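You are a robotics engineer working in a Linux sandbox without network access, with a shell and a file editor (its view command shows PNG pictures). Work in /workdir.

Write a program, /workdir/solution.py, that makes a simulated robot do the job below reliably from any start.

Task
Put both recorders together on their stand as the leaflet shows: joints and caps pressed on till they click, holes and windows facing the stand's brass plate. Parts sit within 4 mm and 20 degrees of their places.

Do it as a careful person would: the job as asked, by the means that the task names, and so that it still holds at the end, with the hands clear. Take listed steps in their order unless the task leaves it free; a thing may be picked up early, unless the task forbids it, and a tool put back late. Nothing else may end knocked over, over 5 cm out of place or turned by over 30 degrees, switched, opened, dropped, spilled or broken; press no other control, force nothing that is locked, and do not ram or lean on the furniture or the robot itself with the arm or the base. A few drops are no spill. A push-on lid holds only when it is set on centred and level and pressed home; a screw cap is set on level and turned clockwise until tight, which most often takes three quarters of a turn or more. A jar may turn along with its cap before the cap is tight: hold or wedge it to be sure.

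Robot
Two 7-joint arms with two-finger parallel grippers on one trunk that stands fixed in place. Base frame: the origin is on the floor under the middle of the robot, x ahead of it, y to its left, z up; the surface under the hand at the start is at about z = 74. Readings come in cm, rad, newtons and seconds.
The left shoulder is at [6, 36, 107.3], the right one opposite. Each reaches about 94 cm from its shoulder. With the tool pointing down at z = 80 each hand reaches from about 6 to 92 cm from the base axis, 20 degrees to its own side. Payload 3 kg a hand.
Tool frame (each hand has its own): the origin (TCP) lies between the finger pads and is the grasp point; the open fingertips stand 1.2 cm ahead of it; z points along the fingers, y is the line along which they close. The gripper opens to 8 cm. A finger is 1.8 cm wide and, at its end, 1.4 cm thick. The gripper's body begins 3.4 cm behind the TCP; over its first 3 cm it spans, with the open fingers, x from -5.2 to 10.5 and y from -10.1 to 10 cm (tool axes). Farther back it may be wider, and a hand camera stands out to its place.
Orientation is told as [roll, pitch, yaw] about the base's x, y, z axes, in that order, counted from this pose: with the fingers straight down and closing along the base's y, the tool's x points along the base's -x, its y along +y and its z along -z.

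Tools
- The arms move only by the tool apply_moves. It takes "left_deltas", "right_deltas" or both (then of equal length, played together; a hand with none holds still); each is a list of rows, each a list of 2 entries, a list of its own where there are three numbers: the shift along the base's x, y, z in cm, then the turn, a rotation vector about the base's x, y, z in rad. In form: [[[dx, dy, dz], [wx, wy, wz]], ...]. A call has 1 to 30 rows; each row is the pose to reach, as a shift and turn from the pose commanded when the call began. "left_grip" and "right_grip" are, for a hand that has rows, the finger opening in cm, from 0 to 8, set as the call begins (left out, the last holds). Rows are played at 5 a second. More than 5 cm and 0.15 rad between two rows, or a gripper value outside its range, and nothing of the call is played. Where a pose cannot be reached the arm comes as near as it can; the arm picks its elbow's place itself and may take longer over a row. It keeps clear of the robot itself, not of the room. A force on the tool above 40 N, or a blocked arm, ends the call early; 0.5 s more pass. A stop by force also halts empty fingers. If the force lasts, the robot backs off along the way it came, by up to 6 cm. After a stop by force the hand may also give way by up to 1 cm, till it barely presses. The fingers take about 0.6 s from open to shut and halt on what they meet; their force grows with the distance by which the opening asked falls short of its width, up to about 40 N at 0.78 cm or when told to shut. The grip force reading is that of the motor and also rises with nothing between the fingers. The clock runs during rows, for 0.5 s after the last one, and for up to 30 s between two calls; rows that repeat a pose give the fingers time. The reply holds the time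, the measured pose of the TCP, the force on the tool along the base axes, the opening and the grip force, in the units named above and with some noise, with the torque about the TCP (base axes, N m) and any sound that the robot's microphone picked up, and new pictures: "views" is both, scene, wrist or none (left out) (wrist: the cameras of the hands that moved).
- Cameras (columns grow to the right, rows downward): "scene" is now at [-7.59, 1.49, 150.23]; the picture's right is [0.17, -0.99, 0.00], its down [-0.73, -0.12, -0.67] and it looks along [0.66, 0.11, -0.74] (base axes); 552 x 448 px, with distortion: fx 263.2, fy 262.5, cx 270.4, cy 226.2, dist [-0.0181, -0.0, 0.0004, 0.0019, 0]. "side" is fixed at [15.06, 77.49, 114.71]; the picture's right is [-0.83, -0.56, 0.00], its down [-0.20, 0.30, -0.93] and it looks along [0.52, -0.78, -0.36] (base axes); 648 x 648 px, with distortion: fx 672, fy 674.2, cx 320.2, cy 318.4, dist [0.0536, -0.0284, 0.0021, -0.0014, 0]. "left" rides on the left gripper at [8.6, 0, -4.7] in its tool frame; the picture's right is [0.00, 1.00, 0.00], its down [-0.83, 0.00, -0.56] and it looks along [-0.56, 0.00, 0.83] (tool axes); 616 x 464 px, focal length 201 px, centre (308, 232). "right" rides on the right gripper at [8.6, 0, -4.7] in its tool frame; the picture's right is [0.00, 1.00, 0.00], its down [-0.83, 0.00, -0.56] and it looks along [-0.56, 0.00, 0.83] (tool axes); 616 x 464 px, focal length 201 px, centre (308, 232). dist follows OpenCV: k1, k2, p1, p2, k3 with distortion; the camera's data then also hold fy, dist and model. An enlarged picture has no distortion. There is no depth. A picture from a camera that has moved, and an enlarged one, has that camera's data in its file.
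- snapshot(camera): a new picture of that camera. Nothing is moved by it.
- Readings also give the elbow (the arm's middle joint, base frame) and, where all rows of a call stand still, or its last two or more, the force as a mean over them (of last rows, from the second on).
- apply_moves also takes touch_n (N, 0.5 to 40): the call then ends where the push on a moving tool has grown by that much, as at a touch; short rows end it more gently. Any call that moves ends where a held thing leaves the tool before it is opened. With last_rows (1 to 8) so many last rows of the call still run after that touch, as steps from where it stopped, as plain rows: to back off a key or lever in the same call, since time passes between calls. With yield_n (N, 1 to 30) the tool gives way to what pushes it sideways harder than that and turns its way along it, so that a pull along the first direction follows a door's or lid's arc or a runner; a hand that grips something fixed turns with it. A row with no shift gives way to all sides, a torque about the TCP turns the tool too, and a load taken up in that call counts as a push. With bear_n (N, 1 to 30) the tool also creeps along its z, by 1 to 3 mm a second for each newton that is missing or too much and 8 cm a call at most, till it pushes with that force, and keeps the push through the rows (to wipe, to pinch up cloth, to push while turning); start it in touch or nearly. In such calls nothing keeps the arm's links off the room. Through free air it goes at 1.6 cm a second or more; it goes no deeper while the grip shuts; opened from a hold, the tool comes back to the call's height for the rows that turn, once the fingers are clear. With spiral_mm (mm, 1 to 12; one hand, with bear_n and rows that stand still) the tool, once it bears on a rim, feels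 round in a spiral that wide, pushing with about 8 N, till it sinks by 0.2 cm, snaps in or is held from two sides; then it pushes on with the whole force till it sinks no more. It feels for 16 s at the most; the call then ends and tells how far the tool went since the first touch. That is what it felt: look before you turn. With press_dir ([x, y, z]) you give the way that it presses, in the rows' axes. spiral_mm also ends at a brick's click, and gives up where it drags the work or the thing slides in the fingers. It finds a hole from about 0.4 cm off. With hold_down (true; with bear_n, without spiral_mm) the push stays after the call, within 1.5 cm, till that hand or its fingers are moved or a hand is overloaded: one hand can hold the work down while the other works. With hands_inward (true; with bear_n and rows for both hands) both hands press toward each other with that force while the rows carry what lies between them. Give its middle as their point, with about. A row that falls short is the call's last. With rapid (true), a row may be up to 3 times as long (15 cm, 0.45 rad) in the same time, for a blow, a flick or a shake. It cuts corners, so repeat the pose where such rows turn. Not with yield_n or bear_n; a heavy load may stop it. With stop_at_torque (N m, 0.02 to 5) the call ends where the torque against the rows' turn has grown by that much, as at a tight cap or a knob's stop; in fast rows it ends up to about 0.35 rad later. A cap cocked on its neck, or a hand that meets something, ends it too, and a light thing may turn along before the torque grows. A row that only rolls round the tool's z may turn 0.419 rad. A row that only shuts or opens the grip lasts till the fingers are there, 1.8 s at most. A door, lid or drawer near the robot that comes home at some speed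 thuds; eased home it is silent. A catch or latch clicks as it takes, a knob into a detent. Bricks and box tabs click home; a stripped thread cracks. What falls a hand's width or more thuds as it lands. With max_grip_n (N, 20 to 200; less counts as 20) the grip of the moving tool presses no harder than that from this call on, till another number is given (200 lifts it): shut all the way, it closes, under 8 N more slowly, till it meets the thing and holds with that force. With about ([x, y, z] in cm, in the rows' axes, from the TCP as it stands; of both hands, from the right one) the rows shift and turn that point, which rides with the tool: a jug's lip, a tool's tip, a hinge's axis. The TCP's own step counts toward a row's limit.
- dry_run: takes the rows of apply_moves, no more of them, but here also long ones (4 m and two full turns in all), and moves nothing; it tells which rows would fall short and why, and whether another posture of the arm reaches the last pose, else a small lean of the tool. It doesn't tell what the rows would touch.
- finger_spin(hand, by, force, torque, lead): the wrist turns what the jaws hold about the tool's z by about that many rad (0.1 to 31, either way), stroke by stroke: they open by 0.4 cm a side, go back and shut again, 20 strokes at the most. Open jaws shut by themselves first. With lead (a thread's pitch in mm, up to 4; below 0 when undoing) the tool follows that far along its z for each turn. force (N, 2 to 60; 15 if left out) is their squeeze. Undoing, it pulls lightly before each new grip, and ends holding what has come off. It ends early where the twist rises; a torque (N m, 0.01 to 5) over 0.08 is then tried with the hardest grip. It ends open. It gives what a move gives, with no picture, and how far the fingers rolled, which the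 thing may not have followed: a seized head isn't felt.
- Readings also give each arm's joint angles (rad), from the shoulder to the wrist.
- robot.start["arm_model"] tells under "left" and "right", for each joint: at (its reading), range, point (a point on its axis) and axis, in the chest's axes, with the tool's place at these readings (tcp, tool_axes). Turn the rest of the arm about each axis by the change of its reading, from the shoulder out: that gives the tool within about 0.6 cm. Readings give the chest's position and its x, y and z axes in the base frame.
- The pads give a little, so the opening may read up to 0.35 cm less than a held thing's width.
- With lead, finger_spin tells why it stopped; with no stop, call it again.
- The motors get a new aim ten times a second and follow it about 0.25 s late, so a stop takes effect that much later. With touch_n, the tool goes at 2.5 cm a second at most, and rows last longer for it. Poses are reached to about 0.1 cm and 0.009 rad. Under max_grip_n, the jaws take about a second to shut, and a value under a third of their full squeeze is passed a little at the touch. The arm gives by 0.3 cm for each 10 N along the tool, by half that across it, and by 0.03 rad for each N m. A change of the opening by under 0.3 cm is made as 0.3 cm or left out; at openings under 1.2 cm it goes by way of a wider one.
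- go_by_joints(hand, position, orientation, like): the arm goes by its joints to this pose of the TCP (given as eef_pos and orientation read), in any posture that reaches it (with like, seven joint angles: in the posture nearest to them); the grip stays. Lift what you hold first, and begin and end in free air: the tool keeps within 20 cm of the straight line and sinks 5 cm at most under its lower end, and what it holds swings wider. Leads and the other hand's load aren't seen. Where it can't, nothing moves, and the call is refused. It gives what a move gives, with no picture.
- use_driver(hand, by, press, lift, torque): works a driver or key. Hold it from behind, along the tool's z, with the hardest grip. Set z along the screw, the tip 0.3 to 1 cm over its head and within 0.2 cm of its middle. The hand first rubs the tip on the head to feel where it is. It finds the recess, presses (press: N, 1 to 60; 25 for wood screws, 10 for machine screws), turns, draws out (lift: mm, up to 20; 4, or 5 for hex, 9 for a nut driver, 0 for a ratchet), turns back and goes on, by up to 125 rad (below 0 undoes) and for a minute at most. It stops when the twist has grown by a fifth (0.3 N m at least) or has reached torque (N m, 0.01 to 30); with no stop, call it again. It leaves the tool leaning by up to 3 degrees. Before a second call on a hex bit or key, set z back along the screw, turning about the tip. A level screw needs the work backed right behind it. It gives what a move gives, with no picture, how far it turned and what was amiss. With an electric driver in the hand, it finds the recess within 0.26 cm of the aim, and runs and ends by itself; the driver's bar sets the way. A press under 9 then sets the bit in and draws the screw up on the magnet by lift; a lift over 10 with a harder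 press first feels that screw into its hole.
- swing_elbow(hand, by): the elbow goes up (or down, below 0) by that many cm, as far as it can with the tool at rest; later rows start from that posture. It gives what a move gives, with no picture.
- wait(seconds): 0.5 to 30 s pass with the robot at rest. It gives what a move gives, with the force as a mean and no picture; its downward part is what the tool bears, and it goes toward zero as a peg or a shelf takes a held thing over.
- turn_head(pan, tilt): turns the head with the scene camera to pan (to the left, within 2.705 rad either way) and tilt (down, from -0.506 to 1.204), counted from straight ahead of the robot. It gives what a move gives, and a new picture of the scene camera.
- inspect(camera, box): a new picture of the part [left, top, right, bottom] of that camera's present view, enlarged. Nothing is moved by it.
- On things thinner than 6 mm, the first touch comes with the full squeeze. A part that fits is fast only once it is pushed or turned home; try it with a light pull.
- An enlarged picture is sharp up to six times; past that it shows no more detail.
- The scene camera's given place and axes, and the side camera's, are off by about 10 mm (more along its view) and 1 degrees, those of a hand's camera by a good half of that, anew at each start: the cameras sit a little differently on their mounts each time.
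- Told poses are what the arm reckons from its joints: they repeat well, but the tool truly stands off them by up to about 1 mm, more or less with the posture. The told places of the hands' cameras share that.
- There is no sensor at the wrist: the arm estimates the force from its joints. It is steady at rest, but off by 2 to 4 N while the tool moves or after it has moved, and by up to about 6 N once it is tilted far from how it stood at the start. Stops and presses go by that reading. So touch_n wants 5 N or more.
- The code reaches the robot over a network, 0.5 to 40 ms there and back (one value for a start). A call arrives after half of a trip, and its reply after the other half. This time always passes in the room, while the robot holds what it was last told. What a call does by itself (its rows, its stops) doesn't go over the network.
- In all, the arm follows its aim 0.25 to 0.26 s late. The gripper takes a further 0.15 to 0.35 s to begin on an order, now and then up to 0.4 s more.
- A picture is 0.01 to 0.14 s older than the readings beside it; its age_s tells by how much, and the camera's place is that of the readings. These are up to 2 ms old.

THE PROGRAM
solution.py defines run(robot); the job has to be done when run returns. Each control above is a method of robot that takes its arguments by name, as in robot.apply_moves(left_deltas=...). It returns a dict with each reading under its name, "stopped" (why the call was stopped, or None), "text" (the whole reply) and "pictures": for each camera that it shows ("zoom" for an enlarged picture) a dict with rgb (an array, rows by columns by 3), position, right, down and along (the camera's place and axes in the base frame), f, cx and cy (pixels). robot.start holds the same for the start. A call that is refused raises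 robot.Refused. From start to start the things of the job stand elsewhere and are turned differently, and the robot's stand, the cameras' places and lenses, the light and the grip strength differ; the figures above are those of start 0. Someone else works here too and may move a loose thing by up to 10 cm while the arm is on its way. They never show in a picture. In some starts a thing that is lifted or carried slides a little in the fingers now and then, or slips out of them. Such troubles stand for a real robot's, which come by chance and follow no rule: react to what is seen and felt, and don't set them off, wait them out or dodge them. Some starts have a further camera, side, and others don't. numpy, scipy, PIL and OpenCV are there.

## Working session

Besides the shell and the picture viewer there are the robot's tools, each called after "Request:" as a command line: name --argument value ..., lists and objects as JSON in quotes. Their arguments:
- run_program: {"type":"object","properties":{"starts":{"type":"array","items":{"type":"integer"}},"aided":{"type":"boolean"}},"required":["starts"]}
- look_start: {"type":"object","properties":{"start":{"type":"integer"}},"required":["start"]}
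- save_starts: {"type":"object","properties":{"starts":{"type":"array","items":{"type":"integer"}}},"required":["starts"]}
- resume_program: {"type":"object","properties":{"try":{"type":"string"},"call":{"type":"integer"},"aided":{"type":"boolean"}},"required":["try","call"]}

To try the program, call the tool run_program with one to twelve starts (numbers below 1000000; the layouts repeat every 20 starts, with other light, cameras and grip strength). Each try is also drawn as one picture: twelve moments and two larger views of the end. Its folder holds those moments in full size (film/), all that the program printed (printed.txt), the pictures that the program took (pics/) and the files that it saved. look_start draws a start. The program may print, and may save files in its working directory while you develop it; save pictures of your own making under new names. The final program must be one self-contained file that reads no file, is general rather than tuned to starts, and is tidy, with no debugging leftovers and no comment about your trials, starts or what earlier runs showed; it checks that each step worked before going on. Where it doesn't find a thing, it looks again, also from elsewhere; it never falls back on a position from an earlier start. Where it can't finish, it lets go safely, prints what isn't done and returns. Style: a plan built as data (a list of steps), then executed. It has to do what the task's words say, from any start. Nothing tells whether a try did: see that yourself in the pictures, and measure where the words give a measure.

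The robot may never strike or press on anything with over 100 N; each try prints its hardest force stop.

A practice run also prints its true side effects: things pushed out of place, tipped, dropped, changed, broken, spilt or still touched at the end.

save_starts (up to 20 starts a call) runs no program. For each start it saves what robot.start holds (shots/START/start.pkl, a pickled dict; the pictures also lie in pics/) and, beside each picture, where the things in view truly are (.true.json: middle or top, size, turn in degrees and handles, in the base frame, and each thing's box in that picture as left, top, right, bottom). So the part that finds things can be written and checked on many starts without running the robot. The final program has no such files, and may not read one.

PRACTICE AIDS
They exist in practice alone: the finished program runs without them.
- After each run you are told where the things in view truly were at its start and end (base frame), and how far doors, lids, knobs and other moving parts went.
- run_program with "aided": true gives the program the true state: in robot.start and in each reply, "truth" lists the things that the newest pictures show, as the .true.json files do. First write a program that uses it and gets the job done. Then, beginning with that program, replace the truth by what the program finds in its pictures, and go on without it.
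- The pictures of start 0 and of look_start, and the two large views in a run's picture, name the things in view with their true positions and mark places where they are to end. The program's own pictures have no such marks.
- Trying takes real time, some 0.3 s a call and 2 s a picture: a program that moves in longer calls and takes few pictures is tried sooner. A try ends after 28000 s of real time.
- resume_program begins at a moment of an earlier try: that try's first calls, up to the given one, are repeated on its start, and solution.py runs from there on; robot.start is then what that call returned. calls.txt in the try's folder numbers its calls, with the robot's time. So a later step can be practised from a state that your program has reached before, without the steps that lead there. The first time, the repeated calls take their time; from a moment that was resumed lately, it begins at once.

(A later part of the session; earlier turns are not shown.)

```bash
cd /workdir; ls src dev; wc -l src/*; cat src/80_skills.py
```

```text
dev:
ba.py
ba2.py
ba3.py
ba4.py
ba5.py
ba5b.py
br.py
c1.py
c10.py
c2.py
c3.py
c4.py
c5.py
c6.py
c7.py
c8.py
c9.py
cams012.pkl
cur.py
d1.py
e1.py
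e2.py
e3.py
e4.py
e5.py
e6.py
e7.py
e8.py
ed.py
errs.pkl
f2.py
f3.py
f4.py
f5.py
f6.py
f7.py
f8.py
f9.py
fake.py
ff.sh
g1.py
g2.py
g3.py
g4.py
g5.py
g6.py
g7.py
g8.py
g9.py
geo.py
hard_20.pkl
hard_50.pkl
hb.py
home.py
hull.py
lay.py
lg.sh
lib.py
log.py
m1.py
m2.py
m3.py
m4.py
mk.sh
mont.py
par.json
par_new.json
q.py
rect.py
rp.py
s1.py
seen0.pkl
seen1.pkl
sl.py
sp.py
spy.py
src_026
sv.py
t.py
t2.py
tr.py
v1.py
v2.py
v3.py
v4.py
v5.py
x0.py
xlib.py
xlib2.py
y1.py
y2.py
y3.py

src:
00_head.py
10_geometry.py
20_shapes.py
30_room.py
35_things.py
40_vision.py
45_search.py
60_arm.py
70_cell.py
75_grasps.py
80_skills.py
90_plan.py
    22 src/00_head.py
   186 src/10_geometry.py
   134 src/20_shapes.py
   155 src/30_room.py
   188 src/35_things.py
   213 src/40_vision.py
   187 src/45_search.py
   228 src/60_arm.py
   209 src/70_cell.py
   216 src/75_grasps.py
   344 src/80_skills.py
    49 src/90_plan.py
  2131 total
# ---------------------------------------------------------------- handling the parts

def recognised(thing):
    """Whether the last fit bore the thing out, both along and across it."""
    borne, seen = thing.tally
    return thing.support > 0.6 and (borne + 4 > 0.45 * seen).all()


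def check_hold(arm, more=()):
    """Looks how the part sits in the fingers now, also in further pictures; tells how far its ends have slid."""
    part, rng = arm.held, arm.cell.rng
    scans, before, ends = [arm.look(part.ends), *more], part.pose, part.ends
    fit([(scan, part) for scan in scans], {part: doubt_of(part, 0.15)}, (0.4, 0.2, 0.1))
    if not recognised(part):
        slides = rng.uniform(-1, 1, (4000, 6)) * [3.5, 0, 2, 0.1, 1.5, 0.1] * rng.random((4000, 2)).repeat(3, 1) ** 2
        slid = arm.pose @ pose(Rotation.from_rotvec(slides[:, 3:]).as_matrix(), slides[:, :3]) @ inv(arm.pose) @ before
        if not settle(part, scans, [before, *promising(part, scans, slid, 3, rng)]):
            part.pose = before
    return norm(part.ends - ends, axis=1).max()


def take(arm, part, grasp):
    """From the standoff: looks whether the part is still there, goes in and shuts the fingers on it."""
    for back in (STANDOFF, 2.5):
        arm.glide(part.pose @ grasp @ shift(z=-back))
        scan, before = arm.look(part.ends), part.pose
        fit([(scan, part)], {part: doubt_of(part, 0.12)}, (0.4, 0.2, 0.1))
        if not recognised(part):
            part.pose, amiss = before, "is not where it was"
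            if colour_rating(part, [scan], before[None])[0] < 0.75:
                break
    else:
        amiss = "could not be reached"
        arm.glide(part.pose @ grasp, pace=0.4, touch_n=8)
        if norm(arm.pose[:3, 3] - (part.pose @ grasp)[:3, 3]) < 0.35:
            arm.grip(0)
            if abs(arm.gap + 0.15 - part.width_at(grasp)) < 0.3:
                return
            amiss = "is not between the fingers as it should be"
            arm.grip(part.opening(grasp))
    part.misses.append(part.pose @ grasp)
    arm.glide(part.pose @ grasp @ shift(z=-STANDOFF))
    raise Trouble(f"the {part.name} {amiss}")


def withdraw(arm, gap):
    arm.grip(gap)
    arm.glide(arm.pose @ shift(z=-STANDOFF), pace=1.0)


def let_go(arm):
    part = arm.held
    gap = part.opening(inv(part.local))
    part.pass_to(None)
    withdraw(arm, gap)


def reach_for(part, arm, grasp, posture):
    arm.grip(part.opening(grasp))
    arm.travel([posture])
    take(arm, part, grasp)


def fetch(part, arm, grasp, posture):
    arm.other.make_way()
    reach_for(part, arm, grasp, posture)
    part.pass_to(arm)
    arm.glide(moved(arm.pose, STANDOFF * Z), pace=1.0)
    check_hold(arm)


def hand_over(giver, grasp, giving, taking):
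    part, taker = giver.held, giver.other
    taker.park()
    giver.travel([giving])
    if check_hold(giver) < 0.5:
        gap = part.opening(inv(part.local))
        reach_for(part, taker, grasp, taking)
        part.pass_to(taker)
        withdraw(giver, gap)
        check_hold(taker, [giver.look(part.ends)])


def set_down(arm):
    """Lays the held part on a free place of the table."""
    P, posture = plan_setting_down(arm)
    arm.other.make_way()
    arm.travel([posture])
    arm.glide(moved(P, 1.5 * Z))
    arm.glide(P, pace=0.2, touch_n=6)
    let_go(arm)


def press(arm, seat, step, depth):
    """Pushes the tool down to the pose seat, till the joint clicks or stands firm, and takes the load off again;
    tells whether a joint has been pressed home."""
    def short():
        return arm.pose[2, 3] - seat[2, 3]

    at_rest = arm.force
    arm.glide(moved(seat, (0.9 if step.clicks else 0.2) * Z), pace=0.3, touch_n=6)
    if not step.clicks and short() > 1:
        arm.rows(np.zeros((5, 6)), bear_n=10, spiral_mm=2, press_dir=[0, 0, -1])
    aim, clicked, firm = arm.pose[2, 3], False, False
    while short() > -0.8 and aim > seat[2, 3] - 3 and not (clicked or firm):
        reply = arm.rows([[0, 0, -0.2, 0, 0, 0]] * 3)
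        aim = arm.pose[2, 3] if reply["stopped"] else aim - 0.2
        enough = 9 if not step.clicks else 14 if short() > depth - 0.3 else 31
        clicked, firm = "snap" in reply["text"], reply["stopped"] or (arm.force - at_rest)[2] > enough
    arm.rows([[0, 0, (arm.pose[2, 3] - aim) * share, 0, 0, 0] for share in (0.5, 1, 1)])
    return step.clicks and (clicked or firm and not arm.held and short() < 0.3)


def push_home(cell, step, part):
    """Presses a part that is in its joint but has not clicked, from above with the shut fingers."""
    _, goal, depth = cell.site(step)
    tips = [pose(TOOL_DOWN, 1.2 * Z), frame(X, Z, 0.9 * Z)]
    seats = moved((TURNS[:, None] @ tips).reshape(-1, 4, 4), at(goal, part.length * Z))
    arm, seat, posture = cheapest(cell, seats, [arm.rate(ways_through(seats, Z, Z), 0, cell.solids(part)) for arm in cell.arms],
                                  f"the top of the {part.name}")
    arm.other.make_way()
    arm.grip(0)
    arm.travel([posture])
    part.home = press(arm, seat, step, depth)
    arm.glide(moved(seat, STANDOFF * Z))


def measure(scans, part, base, joint):
    """Fits a part and the thing under it together; returns the covariance of their places against each
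    other at the joint, or None if they did not both show."""
    before = part.pose, base.pose
    for doubt, wider in ((0.15, ()), (0.5, (1.6, 1.2))):
        part.pose, base.pose = before
        for scan in scans:
            scan.slack = np.eye(4)
        spread = fit(list(product(scans, (part, base))), {part: doubt_of(part, 0.2), base: doubt_of(base, doubt)},
                     (*wider, 0.6, 0.4, 0.2, 0.1))
        if base.support > 0.8:
            break
    if not (recognised(part) and recognised(base) and base.support > 0.7):
        part.pose, base.pose = before
        return None
    J = np.hstack([sign * np.c_[thing.pose[:3, :3], np.cross(thing.pose[:3, :3].T, point - thing.middle).T]
                   for sign, thing, point in ((1, part, part.ends[0]), (-1, base, joint))])
    return J @ spread[:12, :12] @ J.T


def measure_joint(helper, step, sight, reserved):
    """Looks at the held part and its place from the side, and from further sides till it is sure of how they
    stand to each other; returns the pictures."""
    part, base = helper.other.held, helper.cell.site(step)[0]
    scans, sides = [helper.other.look(sight)], []

    def rating(ways):
        level = unit(ways * [1, 1, 0])
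        costs = 25 * np.maximum(0, abs(ways[:, 2] - 0.25) - 0.25) + sum(10 / len(sides) * (level @ side) ** 4 for side in sides)
        wanted = part.keyed * (0.5 if part.marks or sides else 4)
        return costs + wanted * np.maximum(0, angle_between(level, part.pose[:3, 0]) - 0.6)

    for count in range(1, 6):
        helper.bring_camera(sight, 20 + 0.5 * part.length, rating, reserved)
        scans.append(helper.look(sight))
        sides.append(unit((scans[-1].pose[:3, 3] - sight[0]) * [1, 1, 0]))
        if count > 1:
            spread = measure(scans, part, base, sight[0])
            if spread is None and check_hold(helper.other, scans[1:]):
                spread = measure(scans, part, base, sight[0])
            if spread is None and count > 2:
                break
            if spread is not None and np.linalg.eigvalsh(spread).max() < (0.012 * count) ** 2:
                return scans
    if not recognised(base):
        helper.cell.survey(helper.cell.stand)
    raise Trouble(f"the {part.name} and its place could not be measured")


def mount(arm, step, place, posture):
    """Takes the held part over its place, measures it there with both cameras, and sets it on."""
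    cell, part, helper = arm.cell, arm.held, arm.other
    depth = cell.site(step)[2]
    helper.make_way()
    arm.travel([posture])
    cell.watch_stand(helper)
    if check_hold(arm) > 0.6:
        return
    arm.glide(moved(place, (depth + 1.3) * Z) @ inv(part.local))
    sight = np.vstack([place[:3, 3] + np.outer([depth + 0.6, depth - 0.5, -1.5 * step.clicks], Z), part.ends])
    reserved = arm.kin.follow([arm.q] * 2, place @ inv(part.local) @ [shift(), shift(z=-STANDOFF)])[0]
    scans = measure_joint(helper, step, sight, reserved)
    if part.keyed and not part.marks and (find_marks(part, scans) or step.clicks):
        return
    goal = cell.site(step)[1]
    seat = frame(Z, (place if part.marks else part.pose)[:3, 0], goal[:3, 3]) @ inv(part.local)
    above = moved(seat, (depth + 0.6) * Z)
    if norm(above[:3, 3] - arm.pose[:3, 3]) > 1.5 or norm(rotvec(above[:3, :3] @ arm.pose[:3, :3].T)) > 0.2:
        return
    part.home = arm.glide(above, pace=0.3) and arm.glide(above) and press(arm, seat, step, depth)
    if not part.home:
        check_hold(arm)
        if not -0.5 < part.pose[2, 3] - goal[2, 3] < depth - 0.4:
            arm.glide(moved(above, 2 * Z), pace=0.5)
            raise Trouble(f"the {part.name} did not go onto its place")
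    let_go(arm)
    part.pose = frame(Z, part.pose[:3, 0], goal[:3, 3])
    return [helper.look(sight), arm.look(sight)]


def deliver(arm, step):
    """Takes the held part one move nearer to its place; returns pictures of it if that has set it there."""
    cell, part, goal = arm.cell, arm.held, arm.cell.site(step)[1]
    if part.marks:
        extras = [0] if step.clicks else TURNING
    else:
        extras = cell.rng.random(len(TURNS)) * (1 + 3 * (part.keyed and step.clicks))
    cost, place, posture = plan_placing(arm, goal, extras)
    options = [(cost + 4 * (cost > EASY), mount, (step, place, posture)), (100, set_down, ())]
    if cost > (1 if step.clicks else 3) * EASY and not held_by_ends(inv(part.local)):
        grasps, flaws = grasps_of(part)
        costs = taking_costs(arm.other, part, goal, grasps, flaws, part.keyed and step.clicks)
        if plan := plan_handover(arm, part, inv(part.local), grasps, costs):
            options.append((plan[0] + 3, hand_over, plan[1:]))
    _, move, arguments = min(options, key=lambda option: option[0])
    return move(arm, *arguments)


def misfit(part, goal):
    """How far the part is from its goal: sideways, in height and in lean."""
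    off = inv(goal) @ part.pose
    return norm(off[:2, 3]), off[2, 3], angle_between(off[:3, 2], Z)


def attend_to(cell, step, part, scans):
    """Looks at a part that no hand holds; tells whether it sits as it should, else presses it home or picks it up."""
    base, goal, depth = cell.site(step)
    if not scans or measure(scans, part, base, goal[:3, 3]) is None:
        scans = cell.examine(part, goal)
        if norm(part.pose[:3, 3] - goal[:3, 3]) < 3:
            measure(scans, part, base, goal[:3, 3])
    aside, height, lean = misfit(part, cell.site(step)[1])
    if not (step.clicks and aside < 1 and -1 < height < depth - 0.3):
        if aside < 0.3 and abs(height) < 0.25 and lean < 0.08:
            return True
        fetch(part, *plan_picking(cell, part, cell.site(step)[1], not step.clicks))
    elif not part.home:
        push_home(cell, step, part)
    elif abs(height) < 0.4 and lean < 0.08:
        return True
    else:
        raise Trouble(f"the {part.name} does not sit as it should")
    return False


def look_at_marks(cell, parts):
    """Looks at the parts that stand on one peg, from further sides till all their holes and windows have shown."""
    front, ends = parts[0].pose[:3, 0], np.vstack([part.ends for part in parts])
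    arm = min(cell.arms, key=lambda arm: norm(arm.kin.shoulder - ends[0] - 20 * front))
    arm.other.make_way()
    unseen, in_place = list(parts), False
    for turn in np.array([0, 1, -1]) * (0.7 if parts[0].marks else 2.1):
        arm.bring_camera([*(part.middle for part in unseen), *ends], 19 + 0.5 * np.ptp(ends[:, 2]),
                         near_to(rot(2, turn) @ front + 0.4 * Z))
        for part in list(unseen):
            P, known, scans = part.pose, part.marks, [cell.close_up(arm, part)]
            part.marks = False
            in_place |= (settled := settle(part, scans, [P]))
            if settled and find_marks(part, scans) and not (known and angle_between(P[:3, 0], part.pose[:3, 0]) > 0.7):
                P, known = frame(P[:3, 2], part.pose[:3, 0], P[:3, 3]), True
                unseen.remove(part)
            part.pose, part.marks = P, known
        if not unseen:
            return
    if not in_place:
        raise Trouble(f"the {parts[0].name} is not seen in its place")


def turn_on_peg(cell, parts, angle):
    """Turns the parts that stand on one peg by the angle, or by as much of it as one stroke does."""
    longest = max(parts, key=lambda part: part.length)
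    stroke, arm, grasp, posture = plan_turning(cell, longest, angle)
    arm.other.make_way()
    reach_for(longest, arm, grasp, posture)
    before = arm.pose
    arm.glide(pose(rot(2, stroke) @ before[:3, :3], before[:3, 3]))
    for part in parts:
        part.pose = part.pose @ spin(rotvec(arm.pose[:3, :3] @ before[:3, :3].T)[2])
    withdraw(arm, longest.opening())


# ---------------------------------------------------------------- the kinds of steps

def lay_ready(cell, step):
    """Lays the part on a free place if those that are put on before it would shut it in where it is."""
    part = cell.part(step.part)
    earlier = list(takewhile(lambda other: other.part != step.part, (other for other in PLAN if other.onto)))
    for _ in range(5):
        try:
            if not part.bearer:
                cell.examine(part)
                if not shut_in(cell, part, earlier):
                    return
                fetch(part, *plan_picking(cell, part))
            set_down(part.bearer)
        except Trouble as trouble:
            print(f"{part.name}: {trouble}")
    if part.bearer:
        raise Trouble(f"the {part.name} could not be laid ready")


def put_on(cell, step):
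    """Works at the part till it is seen to sit in its place; a hold that keeps failing is given up."""
    part, scans, troubles, with_this_hold = cell.part(step.part), None, 0, 0
    for _ in range(40):
        try:
            if part.bearer:
                scans = deliver(part.bearer, step) if with_this_hold < 3 else set_down(part.bearer)
            elif attend_to(cell, step, part, scans):
                return cell.note_done(step)
            else:
                scans, with_this_hold = None, 0
        except Trouble as trouble:
            print(f"{part.name}: {trouble}")
            scans, troubles, with_this_hold = None, troubles + 1, with_this_hold + bool(part.bearer)
            if troubles > 10:
                break
    raise Trouble(f"the {part.name} could not be put on the {step.onto}")


def face_plate(cell, step):
    """Turns the part on its peg, with all that is joined to it, till holes and window face the brass plate."""
    middle = cell.part(step.part).middle
    parts = [part for part in cell.parts if part.keyed and part.bearer is cell.stand and norm((part.middle - middle)[:2]) < 2]
    for _ in range(10):
        try:
            look_at_marks(cell, parts)
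            wanted = [np.arctan2(-part.local[0, 0], -part.local[1, 0]) for part in parts if part.marks]
            angle = (min(wanted) + max(wanted)) / 2 if wanted else STROKE - 0.1
            if abs(angle) > 0.1:
                turn_on_peg(cell, parts, angle)
            elif max(map(abs, wanted)) < 0.33:
                return
        except Trouble as trouble:
            print(f"{step.part}: {trouble}")
    raise Trouble(f"the {step.part} could not be turned to face the plate")
```

```bash
cd /workdir; cat dev/m4.py; cat dev/spy.py; cat dev/ed.py; cat dev/mk.sh
```

```text
from rp import *
rng=np.random.default_rng(0); rows=[]
for d in sorted(glob.glob('/workdir/runs/02[78]_*'))[int(sys.argv[1])::2]:
    R=Run(os.path.basename(d))
    for n,p in R.pics.items():
        if 'look_at_marks' not in p['stack'] or 'close_up' not in p['stack']: continue
        R.state(n); sc=R.scan(n); mid=np.array(sc.rgb.shape[1::-1])/2
        parts=[t for t in R.parts if p['things'][t.name][2]=='stand' and t.keyed]
        part=min(parts,key=lambda t:norm(sc.project(t.ends).mean(0)-mid)+.2*abs(norm(np.diff(sc.project(t.ends),axis=0))-400))
        tr=p['truth'].get(NAMES[part.name])
        if not tr or n-tr['n']>3: continue
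        true=np.radians(tr['yaw'])-np.pi/2; off=rng.uniform(-.5,.5)
        P=frame(part.pose[:3,2],rot(2,true+off)[:,0],part.pose[:3,3]); part.marks=True
        F=frame(P[:3,2],sc.pose[:3,3]-P[:3,3],P[:3,3]); found=[]; t0=time.time()
        for Q in F@spin(np.linspace(-.9,.9,int(sys.argv[2]))):
            part.pose=Q; fit([(sc,part)],{part:doubt_of(part,float(sys.argv[3]))},(.4,.2,.1)); found.append((part.tally[:,MARK]@[1,-.7],part.pose,part.tally))
        sc_,part.pose,part.tally=max(found,key=lambda f:f[0]); ok=sc_>2.5 and part.support>.6; b,s=part.tally[:,MARK]
        view=np.degrees(angle_between((sc.pose[:3,3]-part.middle)*[1,1,0],rot(2,true)[:,0]))
        fview=np.degrees(angle_between((sc.pose[:3,3]-part.middle),part.pose[:3,0]))
        err=np.degrees(wrap(np.arctan2(part.pose[1,0],part.pose[0,0])-true))
        rows.append((part.name,view,fview,ok,b,s,err,np.degrees(off),d[-3:],n))
pickle.dump(rows,open('/tmp/m%s.pkl'%sys.argv[1],'wb'))
print(time.time()-t0)

# ======== development spy
import sys as _sys, os as _os
_NAMES={'cream body':'cream body joint','cream head':'cream head joint','brown body':'brown body joint','brown head':'brown head joint','brown foot':'brown foot joint','cream cap':'cream mouthpiece cap','brown cap':'brown mouthpiece cap','stand':'recorder stand','sopranino board':'sopranino parts board','descant board':'descant parts board'}
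_S=dict(n=0,truth={},pics=[],cell=None,depth=0,log=open('log.txt','w'),t0=_time.process_time())
def _say(*a):
    c=_S['cell']; print('%4d %6.1f c%5.1f'%(_S['n'],c.reading['clock'] if c else 0,_time.process_time()-_S['t0']),' '*_S['depth'],*a,file=_S['log'],flush=True)
_print=print
def print(*a,**k):
    if 'file' not in k: _say('>>>',*a,*([[f.name for f in _tb.extract_tb(_sys.exc_info()[2]) if f.name[0]!='_'][1:]] if _sys.exc_info()[0] else []))
    _print(*a,**k)
def _err(th):
    t=_S['truth'].get(_NAMES.get(th.name))
    if th.pose is None: return 'None'
    if not t: return '%s'%np.round(th.middle,1)
    d=th.middle-t['centre']
    if not isinstance(th,Part): return 'err %s yaw %.1f'%(np.round(d[:2],2),np.degrees(wrap(np.arctan2(th.pose[1,0],th.pose[0,0])-np.radians(t['yaw']))))
    tilt=np.degrees(angle_between(th.pose[:3,2],Z)); s='err %s tilt %.0f/%d'%(np.round(d,2),tilt,t['tilt'])
    if tilt<25 and th.keyed: s+=' yaw %.0f'%np.degrees(wrap(np.arctan2(th.pose[1,0],th.pose[0,0])+np.pi/2-np.radians(t['yaw'])))
    return s+(' age %d'%(_S['n']-t['n']) if _S['n']-t['n']>6 else '')
def _tal(th): return ' '.join('%d/%d'%(a,b) for a,b in th.tally.T)
_call=Cell.call
def _c(self,tool,**k):
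    _S['cell']=self; _S['n']+=1
    try: r=_call(self,tool,**k)
    except NoWay as e: _say('REFUSED',tool,str(e)[:90],k.get('hand')); _S.setdefault('ref',[]).append((_S['n'],k,[(a.kin,a.q,a.gap) for a in self.arms])); dump('ref',[(n,k,[x[1:] for x in v]) for n,k,v in _S['ref']]); _S['n']-=1; raise
    for t in r.get('truth') or []:
        o=_S['truth'].get(t['name']); th=[x for x in self.things if _NAMES[x.name]==t['name']]; held=bool(th) and th[0].bearer in self.arms
        if o and th and not held and not o.get('held') and norm(np.subtract(o['centre'],t['centre']))>.4: _say('! MOVED',t['name'],o['centre'],'at',o['n'],'->',t['centre'],t['tilt'])
        _S['truth'][t['name']]=dict(t,n=_S['n'],held=held)
    for a in self.arms:
        if a.held and _NAMES[a.held.name] in _S['truth']: _S['truth'][_NAMES[a.held.name]]['held']=True
    heard=[l for l in r['text'].split('\n') if 'heard' in l or 'short' in l]
    if (r.get('stopped') or heard) and not (_S.get('press') and (heard==['heard: snap'] or 'as much as was asked' in str(r['stopped']))): _say('!',tool,str(r.get('stopped'))[:110],*[h[:120] for h in heard])
    if _S.get('press'): a=_S['press']; _S['curve'].append('%.2f:%.0f'%(a.pose[2,3]-_S['seat'][2],(a.force-_S['f0'])[2])+('(%.2f)'%norm((a.pose[:3,3]-_S['seat'])[:2]) if not _S['curve'] else '')+'S'*bool(r['stopped'])+'!'*('snap' in r['text']))
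    return r
Cell.call=_c
_pic=Arm.picture
def _p(self,box):
    s=_pic(self,box); s.n=_S['n']; c=self.cell
    _S['pics'].append(dict(n=s.n,arm=self.name,f=s.f,centre=s.centre,told=s.told,error=s.error.copy(),white=s.white,tool=self.pose,gap=self.gap,screens=[(o.name if o else None,b) for o,b in s.screens],
        things={t.name:(t.pose,t.marks,getattr(t.bearer,'name',None)) for t in c.things},truth={k:v for k,v in _S['truth'].items()},stack=[f.name for f in _tb.extract_stack() if not f.name.startswith('_')][-5:]))
    return s
Arm.picture=_p
def _spy(name,before=None,after=None,owner=None):
    o=getattr(owner,name) if owner else globals()[name]
    def _w(*a,**k):
        if before: _say(name,before(*a,**k))
        _S['depth']+=bool(before)
        try: r=o(*a,**k)
        finally: _S['depth']-=bool(before)
        if after: _say(name+':',after(r,*a,**k))
        return r
    _w.__name__=name
    setattr(owner,name,_w) if owner else globals().__setitem__(name,_w)
def _g(g): return 'z%.1f t%.0f a%.0f s%.1f'%(g[2,3],np.degrees(np.arcsin(-np.clip(g[2,2],-1,1))),np.degrees(np.arctan2(-g[1,2],-g[0,2])),np.hypot(*g[:2,3]))+(' ENDS' if held_by_ends(g) else '')
_ns=lambda scans:[getattr(s,'n',None) for s in scans]
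_spy('shut_in',None,lambda r,c,p,e:'%s %s'%(r,p.name))
_spy('put_on',lambda c,s:s.part.upper()); _spy('face_plate',lambda c,s:s.part.upper()); _spy('lay_ready',lambda c,s:s.part.upper())
_spy('turn_on_peg',lambda c,ps,a:'%.0f'%np.degrees(a)); _spy('plan_turning',None,lambda r,*a:'%.0f'%np.degrees(r[0]))
_spy('look_at_marks',None,lambda r,c,ps:' | '.join('%s %s %.0f %s'%(p.name,p.marks,np.degrees(np.arctan2(p.local[0,0],-p.local[1,0])),_err(p)) for p in ps))
for _s in PLAN: _s.action=globals()[_s.action.__name__]
_spy('take',lambda a,p,g:(a.name,_g(g)),lambda r,a,p,g:'gap %.2f want %.2f'%(a.gap,p.width_at(g)-.15))
_spy('hand_over',lambda *a:''); _spy('push_home',lambda *a:''); _spy('set_down',lambda *a:''); _spy('mount',lambda a,st,pl,po:(a.name,'turn %.0f'%np.degrees(angle_between(pl[:3,0],a.cell.site(st)[1][:3,0]))))
_spy('recognised',None,lambda r,t:'%s %s %s %s'%(bool(r),t.name,_tal(t),_err(t)))
_spy('check_hold',None,lambda r,a,*m:'slid %.2f %s'%(r,_g(inv(a.held.local))))
_spy('settle',None,lambda r,t,sc,*a:'%s %s %s %s col %.2f %s'%(bool(r),t.name,_ns(sc),_tal(t),colour_rating(t,sc,t.pose[None])[0] if t.pose is not None else 0,_err(t)))
_spy('find_marks',None,lambda r,p,sc:'%s %s %s %s'%(bool(r),_ns(sc),_tal(p),_err(p)))
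_spy('measure',None,lambda r,sc,p,b,j:'%s %s'%(r is not None and np.sqrt(np.linalg.eigvalsh(r)),_ns(sc)))
_spy('misfit',None,lambda r,p,g:'aside %.2f height %.2f lean %.3f'%r)
_spy('watch_stand',None,None,Cell)
_spy('examine',lambda c,p,*g:p.name,None,Cell); _spy('survey',lambda c,w,*a:w.name,None,Cell)
_spy('get_bearings',lambda c:'',lambda r,c:''.join('\n      %s %s %s'%(t.name,_err(t),_tal(t)) for t in c.things),Cell)
_press=press
def press(arm,seat,*a):
    e=(_err(arm.held) if arm.held else 'PUSH')+' off %.2f'%norm((arm.pose-seat)[:2,3]); _S.update(press=arm,seat=seat[:3,3],f0=arm.force,curve=[])
    try: return _press(arm,seat,*a)
    finally: _S['press']=None; _say('press',arm.held and arm.held.name,e,'|',*_S['curve'])
_run=run
def run(robot):
    for t in robot.start.get('truth') or []: _S['truth'][t['name']]=dict(t,n=0)
    try: _run(robot)
    except Exception: _say(_tb.format_exc()); raise
    finally: dump('pics',_S['pics']); _say('end rss',__import__('resource').getrusage(0).ru_maxrss//1024)
def sub(f,a,b,n=1):
    import glob
    f=glob.glob('/workdir/src/%s*'%f)[0] if not f.startswith('/') else f
    s=open(f).read(); assert a in s,(f,a); open(f,'w').write(s.replace(a,b,n))
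#!/bin/sh
# mk.sh X.py [last module]: experiment build
cd /workdir; cat $(ls src/[0-9]*.py | awk -v m="src/${2:-99}" '$0<m') dev/log.py dev/$1 > solution.py
```

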